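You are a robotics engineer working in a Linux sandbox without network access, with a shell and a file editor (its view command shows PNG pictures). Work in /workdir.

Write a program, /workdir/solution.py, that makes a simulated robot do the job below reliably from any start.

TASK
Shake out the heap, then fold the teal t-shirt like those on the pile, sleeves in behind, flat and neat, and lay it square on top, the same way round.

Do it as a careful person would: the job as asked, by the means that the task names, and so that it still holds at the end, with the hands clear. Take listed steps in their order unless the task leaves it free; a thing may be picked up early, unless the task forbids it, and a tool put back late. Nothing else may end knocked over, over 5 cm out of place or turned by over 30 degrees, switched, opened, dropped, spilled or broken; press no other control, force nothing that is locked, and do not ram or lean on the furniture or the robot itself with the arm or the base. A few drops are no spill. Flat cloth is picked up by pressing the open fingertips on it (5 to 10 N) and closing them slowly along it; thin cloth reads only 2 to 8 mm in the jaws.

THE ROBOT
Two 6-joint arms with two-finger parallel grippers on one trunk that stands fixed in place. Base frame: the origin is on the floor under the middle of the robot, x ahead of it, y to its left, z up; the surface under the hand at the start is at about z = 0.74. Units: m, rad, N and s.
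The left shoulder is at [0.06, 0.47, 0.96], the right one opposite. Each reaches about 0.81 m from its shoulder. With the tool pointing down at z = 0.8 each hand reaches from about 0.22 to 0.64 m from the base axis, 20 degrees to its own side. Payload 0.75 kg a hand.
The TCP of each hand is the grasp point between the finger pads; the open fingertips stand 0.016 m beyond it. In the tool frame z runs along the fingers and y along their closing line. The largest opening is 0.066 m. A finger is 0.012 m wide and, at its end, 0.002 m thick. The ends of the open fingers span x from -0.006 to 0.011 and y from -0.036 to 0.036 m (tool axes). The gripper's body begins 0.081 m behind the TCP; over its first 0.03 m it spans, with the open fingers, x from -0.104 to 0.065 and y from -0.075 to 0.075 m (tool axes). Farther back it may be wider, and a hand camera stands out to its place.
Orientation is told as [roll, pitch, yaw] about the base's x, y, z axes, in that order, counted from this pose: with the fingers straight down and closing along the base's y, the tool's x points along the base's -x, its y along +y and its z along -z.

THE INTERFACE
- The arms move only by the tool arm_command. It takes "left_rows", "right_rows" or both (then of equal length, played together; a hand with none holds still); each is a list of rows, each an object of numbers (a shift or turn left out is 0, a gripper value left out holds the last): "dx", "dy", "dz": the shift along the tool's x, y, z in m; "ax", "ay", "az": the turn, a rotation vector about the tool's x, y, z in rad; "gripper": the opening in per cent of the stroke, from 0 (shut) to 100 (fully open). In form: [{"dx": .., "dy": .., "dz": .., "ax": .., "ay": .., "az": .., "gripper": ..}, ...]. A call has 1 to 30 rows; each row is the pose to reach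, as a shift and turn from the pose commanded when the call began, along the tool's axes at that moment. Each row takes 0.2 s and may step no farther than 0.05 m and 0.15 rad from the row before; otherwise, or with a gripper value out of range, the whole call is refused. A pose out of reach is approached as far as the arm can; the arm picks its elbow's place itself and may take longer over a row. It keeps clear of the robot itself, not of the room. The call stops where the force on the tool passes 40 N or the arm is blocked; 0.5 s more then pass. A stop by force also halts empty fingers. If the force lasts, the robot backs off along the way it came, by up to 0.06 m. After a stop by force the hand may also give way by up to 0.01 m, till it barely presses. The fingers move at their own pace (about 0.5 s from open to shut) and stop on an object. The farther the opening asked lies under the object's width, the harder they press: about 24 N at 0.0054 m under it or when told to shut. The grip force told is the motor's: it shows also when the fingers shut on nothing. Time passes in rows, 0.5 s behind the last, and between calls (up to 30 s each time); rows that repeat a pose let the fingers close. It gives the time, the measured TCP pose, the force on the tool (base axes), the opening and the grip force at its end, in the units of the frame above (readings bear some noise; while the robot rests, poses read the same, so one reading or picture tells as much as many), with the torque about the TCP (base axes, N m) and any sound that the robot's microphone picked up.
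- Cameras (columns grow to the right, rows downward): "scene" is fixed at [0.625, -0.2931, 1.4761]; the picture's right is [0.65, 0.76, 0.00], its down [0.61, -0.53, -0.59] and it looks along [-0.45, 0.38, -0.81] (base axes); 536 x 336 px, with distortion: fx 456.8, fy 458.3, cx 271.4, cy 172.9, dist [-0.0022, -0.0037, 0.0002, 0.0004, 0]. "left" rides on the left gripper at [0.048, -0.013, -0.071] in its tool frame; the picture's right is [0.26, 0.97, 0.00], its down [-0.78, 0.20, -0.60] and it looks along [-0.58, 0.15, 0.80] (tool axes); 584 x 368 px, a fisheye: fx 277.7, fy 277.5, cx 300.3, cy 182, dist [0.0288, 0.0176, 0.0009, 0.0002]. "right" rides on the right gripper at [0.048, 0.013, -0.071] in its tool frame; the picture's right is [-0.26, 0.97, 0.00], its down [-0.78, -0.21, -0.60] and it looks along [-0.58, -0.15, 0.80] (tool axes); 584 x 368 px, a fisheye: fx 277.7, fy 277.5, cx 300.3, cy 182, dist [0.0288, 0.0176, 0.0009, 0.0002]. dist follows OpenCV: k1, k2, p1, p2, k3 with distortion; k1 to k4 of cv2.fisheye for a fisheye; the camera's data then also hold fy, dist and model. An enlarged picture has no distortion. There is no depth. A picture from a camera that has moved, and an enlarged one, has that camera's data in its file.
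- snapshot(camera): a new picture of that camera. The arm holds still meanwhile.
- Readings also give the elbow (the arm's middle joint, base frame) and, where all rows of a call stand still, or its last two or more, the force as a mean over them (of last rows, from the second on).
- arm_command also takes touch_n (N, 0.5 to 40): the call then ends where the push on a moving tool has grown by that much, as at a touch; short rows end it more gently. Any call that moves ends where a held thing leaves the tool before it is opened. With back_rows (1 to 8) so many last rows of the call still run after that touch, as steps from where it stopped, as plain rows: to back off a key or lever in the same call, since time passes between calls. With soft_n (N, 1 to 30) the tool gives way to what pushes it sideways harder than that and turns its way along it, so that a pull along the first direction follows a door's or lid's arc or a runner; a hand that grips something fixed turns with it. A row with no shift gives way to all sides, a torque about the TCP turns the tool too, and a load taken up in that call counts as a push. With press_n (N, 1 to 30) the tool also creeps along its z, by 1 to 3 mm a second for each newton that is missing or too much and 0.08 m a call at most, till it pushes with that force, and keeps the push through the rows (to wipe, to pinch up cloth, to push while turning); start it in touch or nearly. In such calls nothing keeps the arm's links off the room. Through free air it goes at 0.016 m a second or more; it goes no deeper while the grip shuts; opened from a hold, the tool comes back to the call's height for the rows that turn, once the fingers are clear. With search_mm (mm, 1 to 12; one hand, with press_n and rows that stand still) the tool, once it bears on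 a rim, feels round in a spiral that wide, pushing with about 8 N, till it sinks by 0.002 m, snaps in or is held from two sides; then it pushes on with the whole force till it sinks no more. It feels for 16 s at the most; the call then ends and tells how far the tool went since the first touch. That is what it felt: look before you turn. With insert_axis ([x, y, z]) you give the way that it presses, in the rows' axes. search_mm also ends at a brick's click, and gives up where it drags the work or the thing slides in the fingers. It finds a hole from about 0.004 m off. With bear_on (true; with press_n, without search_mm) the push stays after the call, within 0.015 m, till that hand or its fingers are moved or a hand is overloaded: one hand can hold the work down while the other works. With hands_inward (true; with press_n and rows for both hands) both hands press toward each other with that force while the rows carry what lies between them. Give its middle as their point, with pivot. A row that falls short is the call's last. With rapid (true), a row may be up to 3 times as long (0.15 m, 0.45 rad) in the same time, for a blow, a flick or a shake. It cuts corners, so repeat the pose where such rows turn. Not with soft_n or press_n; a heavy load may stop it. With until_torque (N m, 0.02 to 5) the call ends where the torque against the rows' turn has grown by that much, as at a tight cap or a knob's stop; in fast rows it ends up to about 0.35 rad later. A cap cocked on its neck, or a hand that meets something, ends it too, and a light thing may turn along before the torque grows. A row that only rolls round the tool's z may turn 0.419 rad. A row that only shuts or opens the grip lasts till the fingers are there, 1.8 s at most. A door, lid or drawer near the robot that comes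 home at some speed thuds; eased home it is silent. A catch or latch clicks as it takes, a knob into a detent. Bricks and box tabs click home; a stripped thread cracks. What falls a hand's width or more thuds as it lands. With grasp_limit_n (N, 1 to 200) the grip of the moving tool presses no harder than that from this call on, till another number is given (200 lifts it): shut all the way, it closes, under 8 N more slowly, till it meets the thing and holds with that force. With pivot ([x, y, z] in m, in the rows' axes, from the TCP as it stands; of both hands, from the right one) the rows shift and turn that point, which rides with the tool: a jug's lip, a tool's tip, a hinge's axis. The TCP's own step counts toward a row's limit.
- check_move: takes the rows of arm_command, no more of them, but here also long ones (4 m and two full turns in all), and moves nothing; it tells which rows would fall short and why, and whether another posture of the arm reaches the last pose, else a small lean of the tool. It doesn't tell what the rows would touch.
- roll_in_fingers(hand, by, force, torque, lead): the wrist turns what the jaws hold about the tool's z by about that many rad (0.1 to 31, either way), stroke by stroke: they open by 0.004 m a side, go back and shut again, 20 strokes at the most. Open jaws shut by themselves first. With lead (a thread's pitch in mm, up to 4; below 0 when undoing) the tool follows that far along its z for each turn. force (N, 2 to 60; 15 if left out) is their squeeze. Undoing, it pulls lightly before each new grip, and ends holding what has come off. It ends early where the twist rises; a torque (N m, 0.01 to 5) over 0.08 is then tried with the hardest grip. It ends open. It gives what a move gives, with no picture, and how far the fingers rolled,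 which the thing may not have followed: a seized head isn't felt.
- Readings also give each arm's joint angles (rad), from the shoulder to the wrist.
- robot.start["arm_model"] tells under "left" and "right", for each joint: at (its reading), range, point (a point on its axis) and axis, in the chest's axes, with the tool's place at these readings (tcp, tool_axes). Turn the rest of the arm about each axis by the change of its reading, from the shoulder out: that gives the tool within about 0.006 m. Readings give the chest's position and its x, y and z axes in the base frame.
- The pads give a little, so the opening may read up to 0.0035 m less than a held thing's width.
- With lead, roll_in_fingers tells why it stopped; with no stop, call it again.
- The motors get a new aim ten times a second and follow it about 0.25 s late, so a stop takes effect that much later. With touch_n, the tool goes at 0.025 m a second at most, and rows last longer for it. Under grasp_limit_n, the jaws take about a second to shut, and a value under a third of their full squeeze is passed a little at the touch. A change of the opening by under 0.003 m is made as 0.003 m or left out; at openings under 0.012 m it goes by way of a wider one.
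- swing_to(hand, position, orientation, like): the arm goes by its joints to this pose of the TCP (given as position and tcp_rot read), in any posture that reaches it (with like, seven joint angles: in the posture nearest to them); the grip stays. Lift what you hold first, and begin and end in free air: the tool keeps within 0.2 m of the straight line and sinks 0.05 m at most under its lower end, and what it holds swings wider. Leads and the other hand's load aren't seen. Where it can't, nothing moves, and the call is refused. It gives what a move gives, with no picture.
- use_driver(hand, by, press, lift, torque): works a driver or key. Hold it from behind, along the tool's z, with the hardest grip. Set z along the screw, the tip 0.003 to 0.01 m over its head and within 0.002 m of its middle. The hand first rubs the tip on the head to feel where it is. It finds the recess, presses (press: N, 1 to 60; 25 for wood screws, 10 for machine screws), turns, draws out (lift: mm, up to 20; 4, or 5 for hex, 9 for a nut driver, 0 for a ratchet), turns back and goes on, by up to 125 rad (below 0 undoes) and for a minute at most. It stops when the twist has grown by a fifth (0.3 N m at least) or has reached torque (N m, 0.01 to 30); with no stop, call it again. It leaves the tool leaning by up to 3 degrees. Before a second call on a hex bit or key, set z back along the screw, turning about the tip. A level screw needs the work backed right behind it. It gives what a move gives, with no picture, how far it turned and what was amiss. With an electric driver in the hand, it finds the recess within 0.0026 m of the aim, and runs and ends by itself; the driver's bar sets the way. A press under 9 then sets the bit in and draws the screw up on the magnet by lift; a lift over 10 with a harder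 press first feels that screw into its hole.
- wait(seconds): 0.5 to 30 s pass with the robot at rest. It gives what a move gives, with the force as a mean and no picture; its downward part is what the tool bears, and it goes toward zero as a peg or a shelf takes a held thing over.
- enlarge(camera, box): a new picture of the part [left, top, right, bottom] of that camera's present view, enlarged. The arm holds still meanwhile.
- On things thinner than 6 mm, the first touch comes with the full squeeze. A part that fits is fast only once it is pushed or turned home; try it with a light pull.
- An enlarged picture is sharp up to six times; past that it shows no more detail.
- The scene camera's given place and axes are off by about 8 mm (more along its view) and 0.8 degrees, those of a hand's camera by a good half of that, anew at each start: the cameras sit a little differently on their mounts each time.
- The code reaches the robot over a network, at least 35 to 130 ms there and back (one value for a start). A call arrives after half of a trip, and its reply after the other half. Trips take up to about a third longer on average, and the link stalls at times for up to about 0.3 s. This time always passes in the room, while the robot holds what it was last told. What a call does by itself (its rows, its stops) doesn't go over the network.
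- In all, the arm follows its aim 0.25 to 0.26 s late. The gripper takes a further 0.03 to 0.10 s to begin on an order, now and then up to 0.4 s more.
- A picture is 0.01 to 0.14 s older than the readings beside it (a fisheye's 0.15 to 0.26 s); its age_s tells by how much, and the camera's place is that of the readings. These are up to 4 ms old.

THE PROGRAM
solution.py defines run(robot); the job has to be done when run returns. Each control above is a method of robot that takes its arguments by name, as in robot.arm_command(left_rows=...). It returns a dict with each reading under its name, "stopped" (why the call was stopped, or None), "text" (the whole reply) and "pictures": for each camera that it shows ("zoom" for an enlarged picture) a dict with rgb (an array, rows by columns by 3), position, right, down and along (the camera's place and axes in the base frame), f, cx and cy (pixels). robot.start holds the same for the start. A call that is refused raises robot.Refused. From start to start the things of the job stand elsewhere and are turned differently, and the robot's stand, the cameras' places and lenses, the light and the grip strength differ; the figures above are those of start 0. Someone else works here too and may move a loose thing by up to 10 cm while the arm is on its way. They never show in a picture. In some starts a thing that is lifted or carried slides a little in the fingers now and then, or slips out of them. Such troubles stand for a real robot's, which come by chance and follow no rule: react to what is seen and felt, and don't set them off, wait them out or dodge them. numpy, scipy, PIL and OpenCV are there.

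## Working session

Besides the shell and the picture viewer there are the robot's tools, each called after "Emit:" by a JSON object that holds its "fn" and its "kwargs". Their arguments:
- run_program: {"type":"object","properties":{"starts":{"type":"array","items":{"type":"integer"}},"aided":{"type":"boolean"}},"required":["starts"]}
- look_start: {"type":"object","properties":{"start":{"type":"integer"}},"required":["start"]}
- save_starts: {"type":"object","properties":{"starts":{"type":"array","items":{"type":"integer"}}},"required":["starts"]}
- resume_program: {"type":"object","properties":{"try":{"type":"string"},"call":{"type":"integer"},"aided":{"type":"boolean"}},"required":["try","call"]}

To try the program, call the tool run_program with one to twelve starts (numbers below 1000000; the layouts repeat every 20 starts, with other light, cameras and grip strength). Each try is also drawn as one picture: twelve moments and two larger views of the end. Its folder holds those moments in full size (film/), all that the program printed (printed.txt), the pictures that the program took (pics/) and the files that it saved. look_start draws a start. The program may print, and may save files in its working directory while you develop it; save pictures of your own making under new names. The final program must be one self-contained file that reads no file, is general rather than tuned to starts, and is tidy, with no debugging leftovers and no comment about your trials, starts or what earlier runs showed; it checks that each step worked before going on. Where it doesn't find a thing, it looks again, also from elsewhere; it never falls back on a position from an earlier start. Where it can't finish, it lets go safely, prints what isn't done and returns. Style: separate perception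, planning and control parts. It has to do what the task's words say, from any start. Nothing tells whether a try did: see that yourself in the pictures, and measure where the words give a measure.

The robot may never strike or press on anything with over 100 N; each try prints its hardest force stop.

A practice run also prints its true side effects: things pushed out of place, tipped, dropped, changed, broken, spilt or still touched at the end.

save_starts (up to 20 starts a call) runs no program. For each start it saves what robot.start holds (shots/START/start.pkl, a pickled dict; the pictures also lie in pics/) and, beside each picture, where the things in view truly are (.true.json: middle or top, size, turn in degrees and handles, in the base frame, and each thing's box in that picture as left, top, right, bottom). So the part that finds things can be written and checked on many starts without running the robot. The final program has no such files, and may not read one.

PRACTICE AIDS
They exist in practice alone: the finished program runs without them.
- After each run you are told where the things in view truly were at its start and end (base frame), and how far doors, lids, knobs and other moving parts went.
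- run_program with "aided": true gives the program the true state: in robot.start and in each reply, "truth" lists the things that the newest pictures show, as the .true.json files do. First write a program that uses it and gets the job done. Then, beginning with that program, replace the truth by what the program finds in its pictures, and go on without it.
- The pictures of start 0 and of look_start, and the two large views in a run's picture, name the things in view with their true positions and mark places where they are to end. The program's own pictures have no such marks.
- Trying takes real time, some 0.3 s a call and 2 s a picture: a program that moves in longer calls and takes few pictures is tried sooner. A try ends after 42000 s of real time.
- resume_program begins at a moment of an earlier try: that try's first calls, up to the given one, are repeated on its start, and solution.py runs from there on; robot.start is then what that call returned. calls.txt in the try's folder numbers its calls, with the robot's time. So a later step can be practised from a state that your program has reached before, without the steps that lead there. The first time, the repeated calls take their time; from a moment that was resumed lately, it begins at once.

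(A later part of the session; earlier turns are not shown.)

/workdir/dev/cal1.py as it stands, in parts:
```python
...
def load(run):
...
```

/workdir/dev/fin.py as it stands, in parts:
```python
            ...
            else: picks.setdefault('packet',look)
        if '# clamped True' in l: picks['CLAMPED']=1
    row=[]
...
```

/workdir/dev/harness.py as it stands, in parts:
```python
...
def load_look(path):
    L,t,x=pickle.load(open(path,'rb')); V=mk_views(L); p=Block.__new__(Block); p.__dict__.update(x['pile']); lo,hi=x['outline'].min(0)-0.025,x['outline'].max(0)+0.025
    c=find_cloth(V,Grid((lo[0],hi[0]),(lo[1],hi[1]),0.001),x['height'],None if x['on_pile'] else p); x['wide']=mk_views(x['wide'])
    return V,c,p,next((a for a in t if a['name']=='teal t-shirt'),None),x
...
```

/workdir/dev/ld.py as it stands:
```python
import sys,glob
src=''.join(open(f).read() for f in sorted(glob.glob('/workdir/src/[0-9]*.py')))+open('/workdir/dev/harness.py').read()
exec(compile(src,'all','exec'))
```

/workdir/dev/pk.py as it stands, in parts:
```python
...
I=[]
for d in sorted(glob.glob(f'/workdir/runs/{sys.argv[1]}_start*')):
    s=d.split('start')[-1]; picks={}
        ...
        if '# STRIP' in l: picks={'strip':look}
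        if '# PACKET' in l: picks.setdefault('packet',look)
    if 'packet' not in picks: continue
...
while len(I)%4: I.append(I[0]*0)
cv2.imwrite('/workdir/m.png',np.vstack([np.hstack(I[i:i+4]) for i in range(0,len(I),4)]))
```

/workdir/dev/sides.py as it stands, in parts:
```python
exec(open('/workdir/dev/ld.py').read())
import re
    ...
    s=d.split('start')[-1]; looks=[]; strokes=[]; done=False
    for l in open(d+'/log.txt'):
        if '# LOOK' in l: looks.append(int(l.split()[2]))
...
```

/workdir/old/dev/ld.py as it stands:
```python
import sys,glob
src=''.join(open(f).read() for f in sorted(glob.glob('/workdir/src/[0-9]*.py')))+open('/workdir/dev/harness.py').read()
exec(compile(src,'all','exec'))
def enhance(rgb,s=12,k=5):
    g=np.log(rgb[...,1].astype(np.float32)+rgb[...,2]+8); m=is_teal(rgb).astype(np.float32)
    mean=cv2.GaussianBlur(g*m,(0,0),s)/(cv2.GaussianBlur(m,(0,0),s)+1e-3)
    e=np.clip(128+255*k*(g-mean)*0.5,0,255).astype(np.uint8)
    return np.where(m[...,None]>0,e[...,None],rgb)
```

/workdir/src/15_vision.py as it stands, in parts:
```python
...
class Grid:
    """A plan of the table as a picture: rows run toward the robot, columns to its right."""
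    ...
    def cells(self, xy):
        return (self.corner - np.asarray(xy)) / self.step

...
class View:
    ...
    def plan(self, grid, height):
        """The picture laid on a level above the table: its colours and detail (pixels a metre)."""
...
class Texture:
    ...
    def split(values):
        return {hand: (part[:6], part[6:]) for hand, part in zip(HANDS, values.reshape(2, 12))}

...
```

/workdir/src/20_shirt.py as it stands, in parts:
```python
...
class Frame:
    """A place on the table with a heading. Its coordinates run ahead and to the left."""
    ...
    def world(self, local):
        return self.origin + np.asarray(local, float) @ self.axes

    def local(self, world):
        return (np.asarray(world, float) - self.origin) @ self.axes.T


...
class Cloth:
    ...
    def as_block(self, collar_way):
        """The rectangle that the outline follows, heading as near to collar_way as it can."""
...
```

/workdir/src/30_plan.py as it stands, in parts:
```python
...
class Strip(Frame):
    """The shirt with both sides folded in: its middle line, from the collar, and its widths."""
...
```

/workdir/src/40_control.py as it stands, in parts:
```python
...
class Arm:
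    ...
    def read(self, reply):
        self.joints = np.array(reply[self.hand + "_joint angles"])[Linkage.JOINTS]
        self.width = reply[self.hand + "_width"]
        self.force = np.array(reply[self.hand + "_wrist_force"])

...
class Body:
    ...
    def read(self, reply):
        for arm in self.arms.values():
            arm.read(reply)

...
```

```bash
cd /workdir; cat > dev/all.py <<'E'
# every attempt of a batch: strip, packet on the table, on the pile (left and right camera)
exec(open('/workdir/dev/ld.py').read())
rows=[]
def tile(V,F,h,xr,w,text,k=0,pile=None):
    G=Grid(xr,(-w,w),(xr[1]-xr[0])/210); L=G.xy.copy(); G2=Grid(xr,(-w,w),G.step); G2.xy=F.world(L)
    im=np.ascontiguousarray((255*(V[k].plan(G2,h)[0]/255.)**0.75).astype(np.uint8)[...,::-1])
    if pile is not None: cv2.polylines(im,[np.round(G.cells(F.local(pile))[:,::-1]).astype(np.int32)],True,(0,255,255),1)
    cv2.putText(im,text,(2,12),0,0.45,(0,0,255)); return im
for d in sorted(glob.glob(f'/workdir/runs/{sys.argv[1]}_start*')):
    s=d.split('start')[-1]; A=[]
    if len(sys.argv)>2 and s not in sys.argv[2:]: continue
    for l in open(d+'/log.txt'):
        if '# LOOK' in l: look=int(l.split()[2])
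        if '# STRIP' in l: A.append({'strip':look})
        if '# ATTEMPT' in l and A: A[-1]['done']=1
        if '# PACKET' in l and A and 'done' not in A[-1]:
            if 'C' in A[-1]: A[-1]['final']=look
            else: A[-1].setdefault('packet',look)
        if '# clamped True' in l: A[-1]['C']=1
    for i,a in enumerate(A):
        V,c,p,t,x=load_look(f"{d}/views_{a['strip']:03d}.pkl"); st=Strip(c,Frame(*pickle.load(open(f"{d}/state_{a['strip']}.pkl",'rb'))['keep']['flat']))
        row=[tile(V,Frame(st.world([-0.21,0]),st.angle+np.pi),0.008,(-0.23,0.23),0.125,f'{s}/{i}',1)]
        for k,cams in (('packet',[1]),('final',[0,1])):
            for cam in cams:
                if k in a:
                    V,c,p,t,x=load_look(f"{d}/views_{a[k]:03d}.pkl"); row.append(tile(V,c.as_block(p.axes[0]),x['height'],(-0.145,0.145),0.135,'',cam))
                else: row.append(np.zeros((210,196,3),np.uint8))
        rows.append(np.hstack(row))
if len(rows)%2: rows.append(rows[0]*0)
cv2.imwrite('/workdir/m.png',np.vstack([np.hstack(rows[i:i+2]) for i in range(0,len(rows),2)]))
E
python3 dev/all.py 052
```

```text
(no output)
```

View /workdir/m.png

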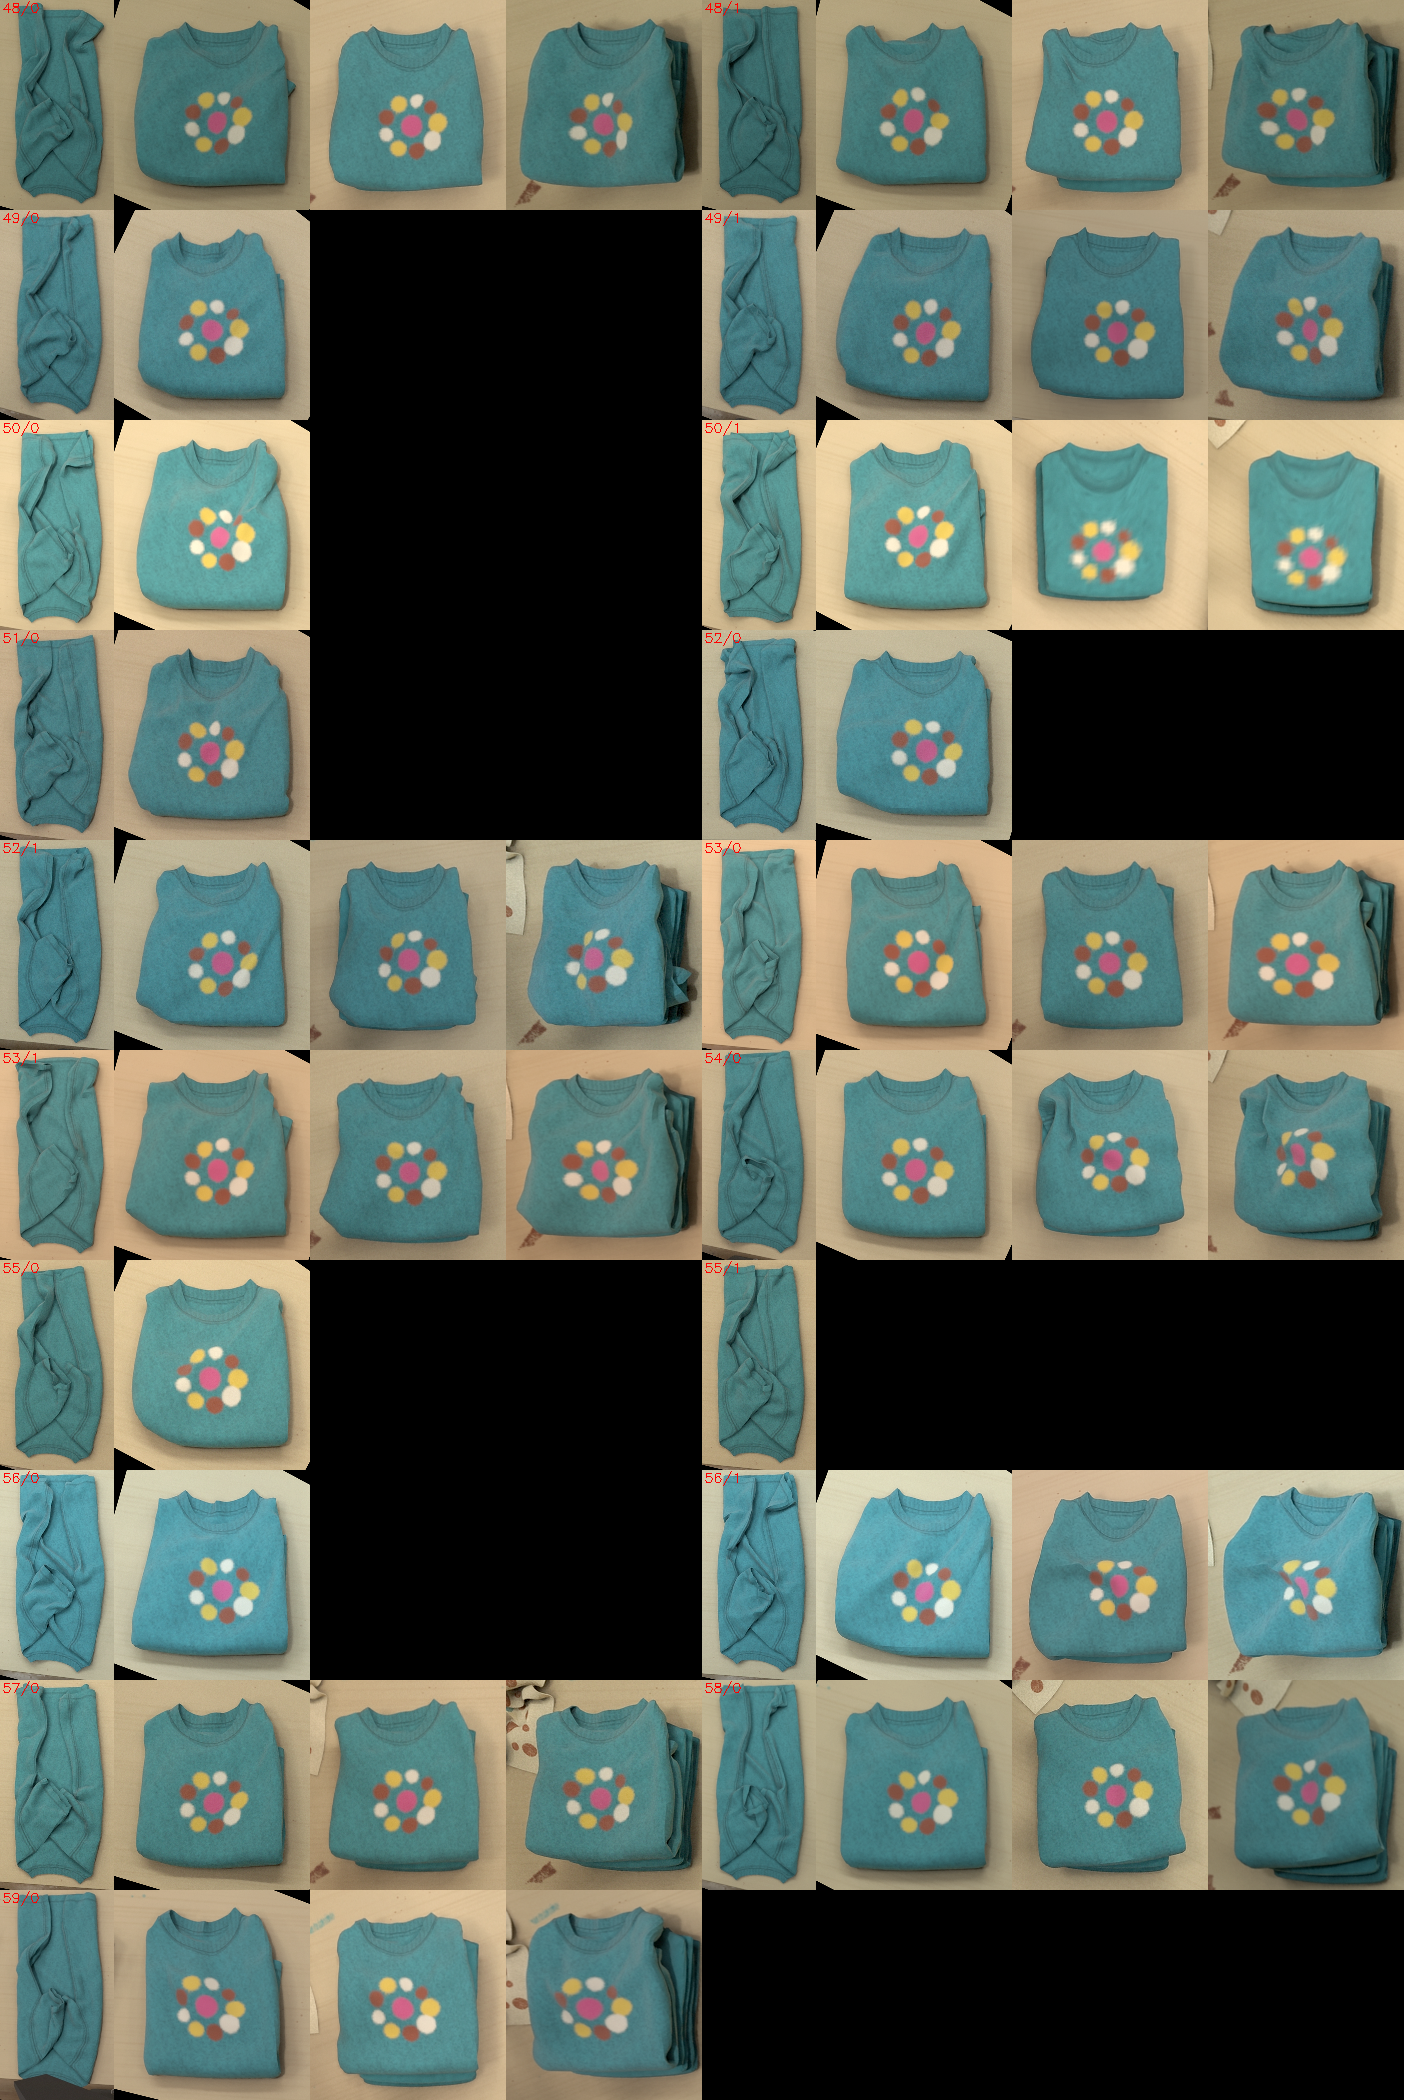

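```bash
cd /workdir; grep -B9 -A3 'clamped True' runs/052_start50/log.txt | cut -c1-420; echo; grep -B5 'TROUBLE' runs/052_start55/log.txt | cut -c1-520; echo; grep -A22 TAKEOFF runs/052_start54/log.txt | cut -c1-200 | head -24
```

```text
522 enlarge t=763.1 real=1 camera=right box=[277, 127, 390, 229] 4.98 times; it has an f, cx and cy of its own
  # LOOK 522 area 0.0374 pile [0.37, 0.186, 33.857, 0.207, 0.172, 0.032] truth [0.29, 0.78, [0.647, 0.0, 0.742]] [([0.378, 0.186], -57.0), ([0.383, 0.192], -59.0)] rss 219
  # PACKET [0.539, -0.033, 16.698, 0.222, 0.177] fill 0.95 out 0.007 print 0.011 collar [0.654, 0.006] crease 0.2 wmax 0.191 overhang 0.314
  # CLAMP [-1.741, 0.85, 0.16] [[0.049, 0.048], [0.049, -0.047]] True
523 arm_command t=766.1 real=1 rapid=True | l n=7 [0.5805, 0.0617, 0.8642] F=[-0.4, 0.4, 0.6] w=0.055 | r n=7 [0.5956, -0.117, 0.8557] F=[0.4, 0.2, 0.3] w=0.0546 
524 arm_command t=767.5 real=3  | l n=3 [0.5789, 0.0633, 0.7788] F=[-4.5, 2.1, 1.4] w=0.055 | r n=3 [0.5997, -0.1165, 0.7735] F=[-4.0, -2.5, 4.0] w=0.0542 
525 arm_command t=768.3 real=4  | l n=1 [0.5815, 0.0613, 0.7769] F=[-7.6, 5.6, 7.9] w=0.0552 | r n=1 [0.6038, -0.1141, 0.7729] F=[-5.0, -2.2, 8.8] w=0.0538 
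526 arm_command t=769.7 real=8  | l n=3 [0.5886, 0.0342, 0.7783] F=[-1.9, 1.9, 4.1] w=0.0547 | r n=3 [0.6139, -0.0834, 0.7742] F=[-4.3, -2.8, 4.1] w=0.0545 
527 arm_command t=771.0 real=8  | l n=6 [0.5832, 0.0328, 0.7775] F=[-5.4, 3.1, 1.7] w=0.0448 | r n=6 [0.6136, -0.0835, 0.7703] F=[1.2, 0.8, 7.0] w=0.0442 left hand out of reach, approached as far as the arm can: row 1 (row 1: joint 2 at its end (1 is at the shoulder); short by 0.004 m and 0.035 rad)
  # clamped True [0.0448, 0.0442]
528 arm_command t=773.4 real=13  | l n=9 [0.4945, 0.0181, 0.9748] F=[0.4, -0.2, -1.3] w=0.0448 | r n=9 [0.5142, -0.1078, 0.9631] F=[3.0, 1.9, -0.1] w=0.0454 
529 arm_command t=776.7 real=2  | l n=13 [0.2736, 0.1918, 0.9804] F=[2.2, -0.6, -0.2] w=0.0448 | r n=13 [0.326, 0.0896, 0.9777] F=[-1.0, -1.7, 0.6] w=0.0454 
530 arm_command t=780.1 real=2  | l n=14 [0.397, 0.2712, 0.8137] F=[-1.2, 0.0, 1.0] w=0.0448 | r n=14 [0.4404, 0.1632, 0.8165] F=[0.7, 0.1, 0.8] w=0.0454 

467 arm_command t=664.8 real=6  | l n=3 [0.2952, 0.0259, 0.7625] F=[-0.4, 0.3, 1.8] w=0.033 | r n=3 [0.3057, -0.1283, 0.7583] F=[-0.4, 0.0, 2.4] w=0.033 
468 arm_command t=665.6 real=11  | l n=1 [0.2969, 0.0233, 0.7601] F=[-1.8, 3.6, 8.8] w=0.0327 | r n=1 [0.3061, -0.1262, 0.7565] F=[-2.2, -2.1, 9.9] w=0.0327 
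469 arm_command t=671.2 real=83 grasp_limit_n=25 | l n=1 [0.2994, 0.021, 0.7601] F=[-0.9, 1.9, 6.8] w=0.0043 | r n=1 [0.3092, -0.1256, 0.7567] F=[0.5, -0.1, 6.3] w=0.0056 
  # pinched [([0.303, 0.011, 0.748], [-0.9, 1.9, 6.8], 0.0043), ([0.319, -0.118, 0.747], [0.5, -0.1, 6.3], 0.0056)]
470 arm_command t=672.5 real=17  STOP=stopped in row 4 (left hand): the held thing left the tool; the commanded pose is now the measured one | l n=8 [0.3037, 0.0391, 0.8444] F=[-0.6, -0.1, -2.1] w=0.0 | r n=8 [0.3174, -0.1419, 0.8399] F=[1.4, 0.9, -2.3] w=0.005 stopped in row 4 (left hand): the held thing left the tool; the commanded pose is now the measured one
  # TROUBLE <run_path>.Trouble: an arm was stopped on its way

  # TAKEOFF
295 arm_command t=405.6 real=2 rapid=True | l n=7 [0.4125, 0.2303, 0.8789] F=[0.4, -0.4, 0.5] w=0.0326 
296 arm_command t=406.6 real=8  | l n=2 [0.4123, 0.2319, 0.8205] F=[0.2, 0.2, 0.9] w=0.0326 
297 arm_command t=407.4 real=18  | l n=1 [0.4132, 0.2318, 0.8138] F=[0.9, 0.1, 1.7] w=0.0326 
298 arm_command t=408.2 real=18  | l n=1 [0.4133, 0.2315, 0.8096] F=[1.5, 0.9, 6.2] w=0.0326 
299 arm_command t=409.9 real=41 grasp_limit_n=25 | l n=1 [0.4129, 0.2311, 0.8093] F=[0.0, 0.4, 7.0] w=0.0049 
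  # pinched [([0.412, 0.239, 0.793], [0.0, 0.4, 7.0], 0.0049)]
300 arm_command t=413.9 real=59  | l n=16 [0.4025, 0.2337, 1.2625] F=[2.0, -0.5, 1.1] w=0.0047 
301 arm_command t=418.1 real=66  | l n=18 [0.4487, -0.0778, 0.8245] F=[-4.1, 5.5, 0.1] w=0.0047 
302 arm_command t=420.5 real=28  | l n=9 [0.4462, -0.0746, 0.9591] F=[5.3, -6.3, 1.1] w=0.0661 
303 arm_command t=423.0 real=2 rapid=True | l n=9 [0.2841, 0.1971, 1.4153] F=[1.5, -1.6, 2.7] w=0.0661 | r n=9 [0.2522, -0.2129, 1.3885] F=[0.1, -0.5, -3.2] w=0.0661 
304 snapshot t=423.0 real=1 camera=left 
305 snapshot t=423.0 real=1 camera=right 
306 arm_command t=424.5 real=1 rapid=True | l n=3 [0.285, 0.1975, 1.4152] F=[2.3, -0.9, 3.6] w=0.0661 | r n=3 [0.2522, -0.2129, 1.3885] F=[-0.5, -0.4, -4.3] w=0.0661 
307 snapshot t=424.5 real=1 camera=left 
308 snapshot t=424.5 real=1 camera=right 
309 enlarge t=424.5 real=1 camera=left box=[200, 222, 381, 368] 2.68 times; it has an f, cx and cy of its own
310 enlarge t=424.5 real=1 camera=right box=[204, 44, 354, 153] 3.49 times; it has an f, cx and cy of its own
  # LOOK 310 area 0.0288 pile [0.408, 0.249, 10.112, 0.211, 0.174, 0.04] truth [0.17, 0.826, [0.498, -0.081, 0.76]] [([0.413, 0.244], -81.0), ([0.426, 0.252], -81.0)] rss 219
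  # PACKET [0.4, 0.238, 10.308, 0.2, 0.147] fill 0.977 out 0.003 print 0.001 collar [0.738, 0.002] crease 0.5 wmax 0.152 overhang 0.025
  # TAKEOFF
311 arm_command t=427.4 real=2 rapid=True | l n=7 [0.4039, 0.2303, 0.8758] F=[0.8, 0.0, 1.3] w=0.0335 
312 arm_command t=428.4 real=1  | l n=2 [0.4036, 0.2313, 0.8161] F=[0.3, -0.3, 1.1] w=0.0335 
313 arm_command t=429.2 real=1  | l n=1 [0.4039, 0.2309, 0.8093] F=[-0.3, -0.2, 1.0] w=0.0335 
```

```bash
cd /workdir && wc -l src/*.py && cat src/50_job.py
```

```text
  153 src/10_kin.py
  224 src/15_vision.py
  401 src/20_shirt.py
  458 src/30_plan.py
  196 src/40_control.py
  281 src/45_hands.py
  194 src/50_job.py
 1907 total


# ======================================================================================
# The job
# ======================================================================================

class Job:
    SLACKS = (0.0, 0.002, 0.004, 0.006)  # how much less exacting each attempt is

    def __init__(self, robot):
        self.body = Body(robot)
        self.eyes, self.hands = Eyes(self.body), Hands(self.body)
        self.home = None  # the pile as it lay before it was slid nearer
        self.carried = False  # whether the shirt may lie on the pile
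        self.forget()

    def forget(self):
        self.held = []  # where the hands last let the shirt go
        self.hangs = 0  # how often in a row it hung from one hand
        self.lays = []  # the holds of the two-handed lays tried since then
        self.last = None  # the lay that left the shirt as it lies
        self.pulls = 0  # how often its sleeves were drawn out since that lay

    def hang(self, cloth):
        points, hangs = plan_hang(cloth, self.held, self.eyes.pile), self.hangs
        self.forget()
        if not points:
            raise Trouble("the shirt is out of reach")
        self.hands.take_tip(points, cloth.centre)
        self.held, self.hangs = [self.hands.hang_out()], hangs + 1

    def lay(self, lay, cloth):
        self.lays.append(lay.hold)
        self.hands.take(lay, cloth.centre)
        self.held, self.hangs, self.last, self.pulls = [], 0, None, 0
        self.hands.lay_out(lay)
        self.held, self.last = lay.left_at(), lay

    def open_further(self, shirt):
        """One more lay or shake, as the way the shirt lies allows."""
        lay = None
        if (self.hangs or self.lays) and len(self.lays) < 12:
            lay = plan_lay(shirt, self.eyes.pile, self.last)
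            if lay is None and self.hangs >= 2 and len(self.held) == 1:
                lay = plan_diagonal(shirt.cloth, self.held[0], self.eyes.pile)
        if lay and all(lay.grips.values()):
            self.lay(lay, shirt.cloth)
        else:
            self.hang(shirt.cloth)

    def draw_out_sleeves(self, shirt, sides):
        """Frees the sleeves that lie tucked under, then draws both cuffs apart."""
        self.pulls += 1
        cloth = shirt.cloth
        for side in sides:
            self.hands.roll(plan_trail(cloth, follow_side(cloth, shirt.flat, side), side, self.eyes.pile), cloth.centre)
            cloth = self.eyes.look(0.006)[1]
        self.hands.pull([plan_pull(cloth, shirt.flat, side, self.eyes.pile) for side in SIDES], cloth.centre)

    def lies_smooth(self, shirt):
        if not (self.last and self.last.hold == "hem"):
            return False
        return shirt.is_smooth(0.85 if self.lays.count("hem") < 3 and not self.pulls else 0.7, 0.5 if self.pulls else 0.7)

    def spread(self):
        """Shakes the shirt out and lays it face down, collar to the robot, sleeves out; gives the look at it."""
        for _ in range(40):
            shirt = Shirt(*self.eyes.look(), self.last and self.last.collar)
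            tucked = [side for side in SIDES if shirt.sleeve_out(side) < (0.8 if self.pulls < 2 else 0.6)]
            try:
                if not self.lies_smooth(shirt) or (tucked and self.pulls >= 3):
                    self.open_further(shirt)
                elif tucked:
                    self.draw_out_sleeves(shirt, tucked)
                else:
                    return shirt
            except Trouble:
                self.hands.let_go()
        raise Trouble("the shirt does not lie flat")

    def fold_sides(self, shirt):
        """Folds the flanks and then the sleeves onto the back; gives the strip that this leaves."""
        cloth, frame = shirt.cloth, shirt.flat
        for side in SIDES:
            self.hands.roll(plan_flank(cloth, frame, side, self.eyes.pile), cloth.centre)
        for side in SIDES:
            cloth = self.eyes.look(0.008)[1]
            if side == SIDES[0]:
                frame = follow_collar(cloth, frame)
            self.hands.roll(plan_sleeve(cloth, frame, side, self.eyes.pile), cloth.centre)
        cloth = self.eyes.look(0.008)[1]
        return cloth, Strip(cloth, frame)

    def fold_in_half(self, cloth, strip):
        self.hands.halve(Halving(cloth, strip), cloth.centre)
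        return self.eyes.look_at_packet(-strip.axes[0])

    def push(self, push):
        self.hands.push(push)
        self.eyes.pile = push.moved

    def bring_pile_in_reach(self, packet):
        for _ in range(6):
            push = plan_push(packet, self.eyes.pile)
            if push is None:
                return packet
            self.home = self.home or self.eyes.pile
            self.push(push)
            packet = self.eyes.look_at_packet(packet.axes[0])
        raise Trouble("the pile is out of reach")

    def put_pile_back(self):
        """Slides the pile, with what lies on it, to where it was found; gives the last look at its top."""
        top = self.eyes.look_at_pile()
        for _ in range(4):
            pile, before = self.eyes.pile, top
            push = self.home and plan_push_back(pile, self.home.origin)
            if push is None:
                break
            self.push(push)
            top = self.eyes.look_at_pile()
            seen = pile.placed(top.world(before.local(pile.origin)), top.angle - before.angle)
            if np.linalg.norm(seen.origin - push.moved.origin) < 0.04:
                self.eyes.pile = seen
        if self.home and np.linalg.norm(self.eyes.pile.origin - self.home.origin) < 0.04:
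            self.home = None
        return top

    def clamp(self, packet):
        for back in (0.062, 0.075, 0.085):
            carry = Carry(packet, self.eyes.pile, back)
            if self.hands.clamp(carry):
                return carry
            self.hands.unclamp()
            packet = self.eyes.look_at_packet(packet.axes[0])
        raise Trouble("the folded shirt could not be taken up")

    def stack(self, packet):
        """Lays the folded shirt on the pile; gives the look at it there."""
        carry = self.clamp(self.bring_pile_in_reach(packet))
        self.carried = True
        self.hands.carry(carry)
        return self.put_pile_back()

    def unstack(self):
        """Takes the shirt off the pile if it got there."""
        for _ in range(3):
            self.carried = self.carried and self.eyes.area_beside_pile() < 0.015
            if not self.carried:
                return
            self.hands.take_off(self.eyes.look_at_pile())
        raise Trouble("the shirt could not be taken off the pile")

    def attempt(self, slack, last):
        """Folds the shirt and, if it is neat or this is the last attempt, stacks it; gives what is amiss."""
        self.unstack()
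        self.forget()
        packet = self.fold_in_half(*self.fold_sides(self.spread()))
        faults = packet.faults(self.eyes.pile, slack)
        if faults and not last:
            return faults
        return self.stack(packet).faults(self.eyes.pile, slack + 0.005, stacked=True)

    def recover(self):
        self.hands.let_go()
        if self.home:
            self.put_pile_back()

    def do(self):
        """Does the job, from the start again where it turns out badly; gives what is amiss in the end."""
        if not (self.eyes.calibrate() or self.eyes.calibrate()):
            raise Trouble("the cameras could not be calibrated")
        for slack in self.SLACKS:
            try:
                faults = self.attempt(slack, slack == self.SLACKS[-1])
            except Trouble as trouble:
                faults = [str(trouble)]
                self.recover()
            if not faults:
                break
        return faults + ["the pile is not back in its place"] * bool(self.home)


def run(robot):
    job = Job(robot)
    try:
        faults = job.do()
    except Trouble as trouble:
        job.hands.let_go()
        faults = [str(trouble)]
    if faults:
        print(f"Not done: folding the shirt neatly onto the pile ({'; '.join(faults)}).")
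    else:
        print("The shirt lies folded on the pile.")
```

```bash
cd /workdir && cat src/45_hands.py
```

```text
class Eyes:
    """Takes the pictures and keeps track of the pile."""

    POSTURES = np.array([
        [0.70, 0.32, 0.86, 0.10, 1.87, 0.66], [0.23, -0.34, 1.33, 0.37, 1.85, 1.88],
        [0.72, 0.50, 1.16, -0.44, 1.21, 2.50], [0.48, 0.62, 1.00, 0.69, 1.43, -0.11],
        [0.95, 0.30, 1.50, -0.46, 0.90, -0.78], [0.57, 0.27, 1.32, 0.00, 1.30, -2.31],
        [0.34, -0.09, 1.80, -0.38, 0.92, -2.00], [0.10, 0.00, 1.40, 0.00, 1.60, -0.60]])
    OVERLOOK = {"left": np.array([0.475, -0.158, 0.866, 0.736, 1.536, 2.192]),
                "right": np.array([0.672, -0.209, 0.859, 0.451, 1.609, 2.305])}

    def __init__(self, body):
        self.body, self.clear, self.pile = body, {}, None

    def calibrate(self):
        """Finds how the arms and their cameras truly stand, from views of the table; tells if that worked."""
        body, views = self.body, []
        body.travel({hand: parked(hand) for hand in HANDS})
        for hand in HANDS:
            own = []
            for joints in [self.OVERLOOK[hand], *self.POSTURES]:
                body.travel({hand: LINKAGE[hand].forward(joints)}, rest=3)
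                own.append(body.picture(hand))
            body.travel({hand: parked(hand)})
            self.clear[hand] = clear_of_fingers(own)
            for view in own:
                view.clear = self.clear[hand]
            views += own
        errors, agreeing = calibrate(views)
        for hand, arm in body.arms.items():
            arm.offsets, arm.mount = errors[hand]
            arm.goal = arm.pose()
        return agreeing > 0.6

    def overlook(self, swing=0.0):
        """Both hands rise for a view of the whole table."""
        self.body.travel({hand: LINKAGE[hand].forward(self.OVERLOOK[hand] + [swing, 0, 0, 0, 0, 0]) for hand in HANDS},
                         {hand: STROKE for hand in HANDS}, rest=2)
        views = [self.body.picture(hand) for hand in HANDS]
        for view in views:
            view.clear = self.clear[view.hand]
        return views

    def close_up(self, views, outline, height, pile=None):
        """Enlarged views of what lies within the outline, and the cloth that they show."""
        low, high = outline.min(0) - 0.025, outline.max(0) + 0.025
        corners = np.array([above((x, y), height) for x in (low[0], high[0]) for y in (low[1], high[1])])
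        enlarged = [self.body.picture(view.hand, view.box_around(corners)) for view in views]
        for close, wide in zip(enlarged, views):
            close.share_clear(wide)
        return enlarged, find_cloth(enlarged, Grid((low[0], high[0]), (low[1], high[1]), 0.001), height, pile)

    def look(self, height=0.004):
        """Close views of the shirt and the cloth in them; looks from elsewhere if it doesn't show."""
        for swing in (0.0, 0.25, -0.25):
            views = self.overlook(swing)
            self.pile = find_pile(views, self.pile) or self.pile
            rough = self.pile and find_cloth(views, TABLE, height, self.pile)
            if rough:
                views, cloth = self.close_up(views, rough.outline, height, self.pile)
                if cloth:
                    return views, cloth
        raise Trouble("the shirt or the pile is not to be seen")

    def area_beside_pile(self):
        cloth = find_cloth(self.overlook(), TABLE, 0.004, self.pile)
        return cloth.area if cloth else 0.0

    def look_at_packet(self, collar_way):
        """The folded shirt as it lies on the table."""
        return Packet(*self.look(0.02), collar_way, 0.02)

    def look_at_pile(self):
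        """The shirt as it lies on the pile."""
        height = self.pile.height + 0.022
        for swing in (0.0, 0.25, -0.25):
            views, cloth = self.close_up(self.overlook(swing), self.pile.corners(0.05), height)
            if cloth:
                return Packet(views, cloth, self.pile.axes[0], height)
        raise Trouble("the pile is not to be seen")


class Hands:
    """Handles cloth."""

    SQUEEZE, PRESS = 25, 8.0  # N
    OPENING = 0.033  # before a pinch
    EMPTY, THIN, LAYERS = 0.0007, 0.0052, 0.0043  # jaw widths: on nothing, at most on one tip, at least on a folded side

    def __init__(self, body):
        self.body = body

    def empty(self, hands):
        return [hand for hand in hands if self.body.arms[hand].width < self.EMPTY]

    def check_held(self, hands):
        if self.empty(hands):
            raise Trouble("the cloth is not in the fingers")

    def touch_down(self, grips, thickness):
        """Lowers the fingertips at their (point, axes) till each bears on the cloth with some newtons."""
        gives = {hand: LINKAGE[hand].give(point) for hand, (point, _) in grips.items()}
        heights = {hand: thickness - 5 * give for hand, give in gives.items()}
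        for _ in range(4):
            self.body.move({hand: [(above(grips[hand][0], height), grips[hand][1])] for hand, height in heights.items()}, 0.15)
            missing = {hand: self.PRESS - self.body.arms[hand].force[2] for hand in heights}
            heights = {hand: height - min(0.001 + missing[hand] * gives[hand], 0.009)
                       for hand, height in heights.items() if missing[hand] > 3.5}
            if not heights:
                return

    def pinch(self, grips, middle, thickness=0.003):
        """Presses the open fingertips on the cloth and shuts them slowly; a hand that misses tries again, wider."""
        for wider in (0.0, 0.01, 0.017):
            self.body.travel({hand: (above(point, 0.055 + thickness), axes) for hand, (point, axes) in grips.items()},
                             {hand: self.OPENING + wider for hand in grips})
            self.touch_down(grips, thickness)
            self.body.grip(grips, 0.0, grasp_limit_n=self.SQUEEZE)
            grips = {hand: (grips[hand][0] + 0.005 * unit(middle - grips[hand][0]), grips[hand][1])
                     for hand in self.empty(grips)}
            if not grips:
                return
        raise Trouble("the cloth could not be pinched")

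    def open_on_table(self, hands):
        """Undoes a pinch: the fingertips open along the table and smooth out the pleat."""
        poses = {hand: self.body.arms[hand].goal for hand in hands}
        self.body.play_gripping({hand: [(tip - 0.0011 * UP * (row % 2), axes) for row in range(1, 5)]
                                 for hand, (tip, axes) in poses.items()}, np.linspace(0.01, self.OPENING + 0.003, 4))
        self.body.move({hand: [(above(tip, 0.08), axes)] for hand, (tip, axes) in poses.items()})

    def set_down(self, grips):
        self.touch_down(grips, 0.002)
        self.open_on_table(grips)

    def shake(self, hands, stroke, times):
        poses = {}
        for hand in hands:
            tip, axes = self.body.arms[hand].goal
            poses[hand] = [(tip - UP * drop, LINKAGE[hand].lean_to_reach(tip - UP * drop, axes))
                           for drop in [stroke, stroke, 0, 0] * times]
        self.body.play(poses, rapid=True)

    def stretch(self, most):
        """Draws the hands apart till the cloth between them is taut; gives their distance."""
        arms = self.body.arms
        apart = unit((arms["left"].goal[0] - arms["right"].goal[0]) * [1, 1, 0])
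        self.body.play({hand: [(arm.goal[0] + 0.008 * OUTER[hand] * apart, arm.goal[1])] * 2
                        for hand, arm in arms.items()})
        self.body.send({hand: [row_between(arm.command, (arm.command[0] + OUTER[hand] * apart * way, arm.command[1]))
                               for way in np.linspace(0, most / 2, 5)[1:]] for hand, arm in arms.items()}, touch_n=4)
        for arm in arms.values():
            arm.guess_command()
        self.check_held(HANDS)
        return float(np.linalg.norm(arms["left"].tip() - arms["right"].tip()))

    def take_tip(self, points, middle):
        """The right hand pinches the first of the points where the cloth is thin, else the last."""
        for point in points:
            self.pinch({"right": (point, pinch_pose("right", point, outward("right", point))[1])}, middle, 0.005)
            if self.body.arms["right"].width < self.THIN or point is points[-1]:
                return
            self.open_on_table(["right"])

    def hang_out(self):
        """The right hand lifts what it holds, shakes it and draws it out long; gives where it lets go."""
        def pose(x, y, height):
            return above((x, y), height), tool_axes(outward("right", (x, y)))

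        start, end = self.body.arms["right"].goal[0][:2], np.array([0.42, -0.505])
        self.body.move({"right": [pose(*(start + [0.42, -0.1]) / 2, 0.3), pose(0.42, -0.1, 0.66)]}, 0.4)
        self.shake(["right"], 0.1, 2)
        self.check_held(["right"])
        self.body.move({"right": [pose(0.42, 0.0, 0.56), pose(0.42, -0.28, 0.23), pose(0.42, -0.5, 0.025)]}, 0.3)
        self.set_down({"right": (end, pose(*end, 0)[1])})
        return end

    def take(self, lay, middle):
        self.pinch({hand: (point, lay.grips[hand][1]) for hand, point in lay.points.items()}, middle)

    def lay_out(self, lay):
        """Both hands lift what they hold, stretch and shake it and lay it out."""
        def follow(waypoints, speed, rest=0):
            self.body.move({hand: [poses[hand] for poses in waypoints] for hand in HANDS}, speed, rest=rest)

        lay.span = min(lay.span, 0.42 if lay.hold == "ends" else 0.23)
        follow(lay.lift(), 0.35, rest=1)
        lay.span = min(self.stretch(min(SPANS[lay.hold] - lay.span - 0.008, 0.1)) - 0.005, SPANS[lay.hold])
        self.shake(HANDS, 0.07, 1 if lay.hold == "hem" else 2)
        follow(lay.descent(), 0.3)
        self.check_held(HANDS)
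        self.set_down(lay.landing())

    def lead(self, strokes, middle):
        self.pinch({stroke.hand: (stroke.start, stroke.axes[0]) for stroke in strokes}, middle)
        self.body.move({stroke.hand: stroke.over() for stroke in strokes}, 0.15, rest=1)
        self.check_held([stroke.hand for stroke in strokes])

    def pull(self, strokes, middle):
        self.lead(strokes, middle)
        self.set_down({stroke.hand: (stroke.end, stroke.axes[1]) for stroke in strokes})

    def roll(self, stroke, middle):
        hand = stroke.hand
        self.lead([stroke], middle)
        self.body.move({hand: stroke.off()}, 0.08, {hand: 0.025})
        self.body.travel({hand: (above((0.4, 0.3 * OUTER[hand]), 0.21), tool_axes(0.0))})

    def halve(self, halving, middle):
        self.body.travel({hand: path[0] for hand, path in halving.approach().items()})
        self.pinch(halving.grips(), middle, 0.011)
        self.body.move(halving.up(), 0.15, rest=1)
        self.body.move(halving.over(), 0.15, rest=1)
        self.check_held(HANDS)
        self.body.move(halving.off(), 0.08, {hand: 0.025 for hand in HANDS})
        self.body.travel({hand: path[0] for hand, path in halving.away().items()})

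    def clamp(self, carry):
        """Slides the lower fingers under the folded shirt's sides and shuts the jaws; tells if all layers are in."""
        wide, arms = carry.OPENING, self.body.arms
        self.body.travel({hand: carry.jaws(hand, 0.052, 0.07, wide) for hand in HANDS}, {hand: wide for hand in HANDS})
        beside = {hand: carry.jaws(hand, 0.052, 0.0, wide) for hand in HANDS}
        self.touch_down({hand: (tip[:2], axes) for hand, (tip, axes) in beside.items()}, 0.018)
        levels = {hand: arms[hand].goal[0][2] - tip[2] + LINKAGE[hand].give(tip[:2]) * max(0, arms[hand].force[2] - 3.5)
                  for hand, (tip, _) in beside.items()}
        self.body.move({hand: [carry.jaws(hand, short, levels[hand], wide) for short in (0.05, 0.018)] for hand in HANDS}, 0.1)
        widths = [0.045, 0.036, 0.028, 0.02, 0.012, 0.0]
        self.body.play_gripping({hand: carry.closing(hand, levels[hand], widths) for hand in HANDS}, widths)
        return min(arm.width for arm in arms.values()) > self.LAYERS

    def unclamp(self):
        self.body.move({hand: withdrawal(*arm.goal) for hand, arm in self.body.arms.items()}, 0.08,
                       {hand: 0.035 for hand in HANDS})

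    def carry(self, carry):
        self.body.move(carry.lift(), 0.15)
        self.body.move(carry.across(), 0.15, rest=3)
        self.check_held(HANDS)
        self.body.move(carry.descent(), 0.1, rest=1)
        self.unclamp()

    def take_off(self, packet):
        """The left hand lifts the shirt straight off the pile and lets it down on the table."""
        grip, end = pinch_pose("left", packet.origin, outward("left", packet.origin)), np.array([0.45, -0.07])
        if grip is None:
            raise Trouble("the pile is out of reach")
        self.pinch({"left": (packet.origin, grip[1])}, packet.origin, packet.height)
        self.body.move({"left": [(above(packet.origin, 0.5), None)]}, 0.15)
        axes = tool_axes(outward("left", end))
        self.body.move({"left": [(above(end, 0.45), axes), (above(end, 0.06), axes)]})
        self.body.move({"left": [(above(end, height), axes) for height in (0.05, 0.2)]}, 0.1, {"left": STROKE})

    def push(self, push):
        """Pushes in short steps, with the fingertips kept just over the table."""
        hand, arm, level = push.hand, self.body.arms[push.hand], push.HEIGHT + 0.004
        self.body.travel({hand: push.pose(0.0, 0.14)}, {hand: STROKE})
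        for share in [0.0, *np.linspace(0, 1, 2 + int(np.linalg.norm(push.end - push.start) / 0.03))]:
            self.body.move({hand: [push.pose(share, level)]}, 0.07 if share else 0.15)
            level -= np.clip(arm.tip()[2] - TABLE_Z - push.HEIGHT, -0.008, 0.012)
        back = -0.02 / np.linalg.norm(push.end - push.start)
        self.body.move({hand: [push.pose(1 + back, 0.02), push.pose(1 + 2 * back, 0.14)]})

    def let_go(self):
        """Lowers whatever is held to the table, opens the fingers and lifts them clear."""
        arms = self.body.arms
        for arm in arms.values():
            arm.guess_command()
        holding = [hand for hand, arm in arms.items() if self.EMPTY < arm.width < 0.02 and arm.tip()[2] > TABLE_Z + 0.12]
        if holding:
            middle = np.mean([arms[hand].tip() for hand in holding], 0)
            shift = above((0.45, -0.12), 0.1) - middle
            with contextlib.suppress(Trouble):
                if len(holding) == 1:
                    self.body.travel({hand: parked(hand) for hand in HANDS if hand not in holding})
                self.body.move({hand: [(arms[hand].tip() + shift, None)] for hand in holding})
        with contextlib.suppress(Trouble):
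            self.body.grip(HANDS, 0.04)
            self.body.bend_elbows()
            self.body.move({hand: [(arm.tip() + 0.08 * UP, None)] for hand, arm in arms.items()})
```

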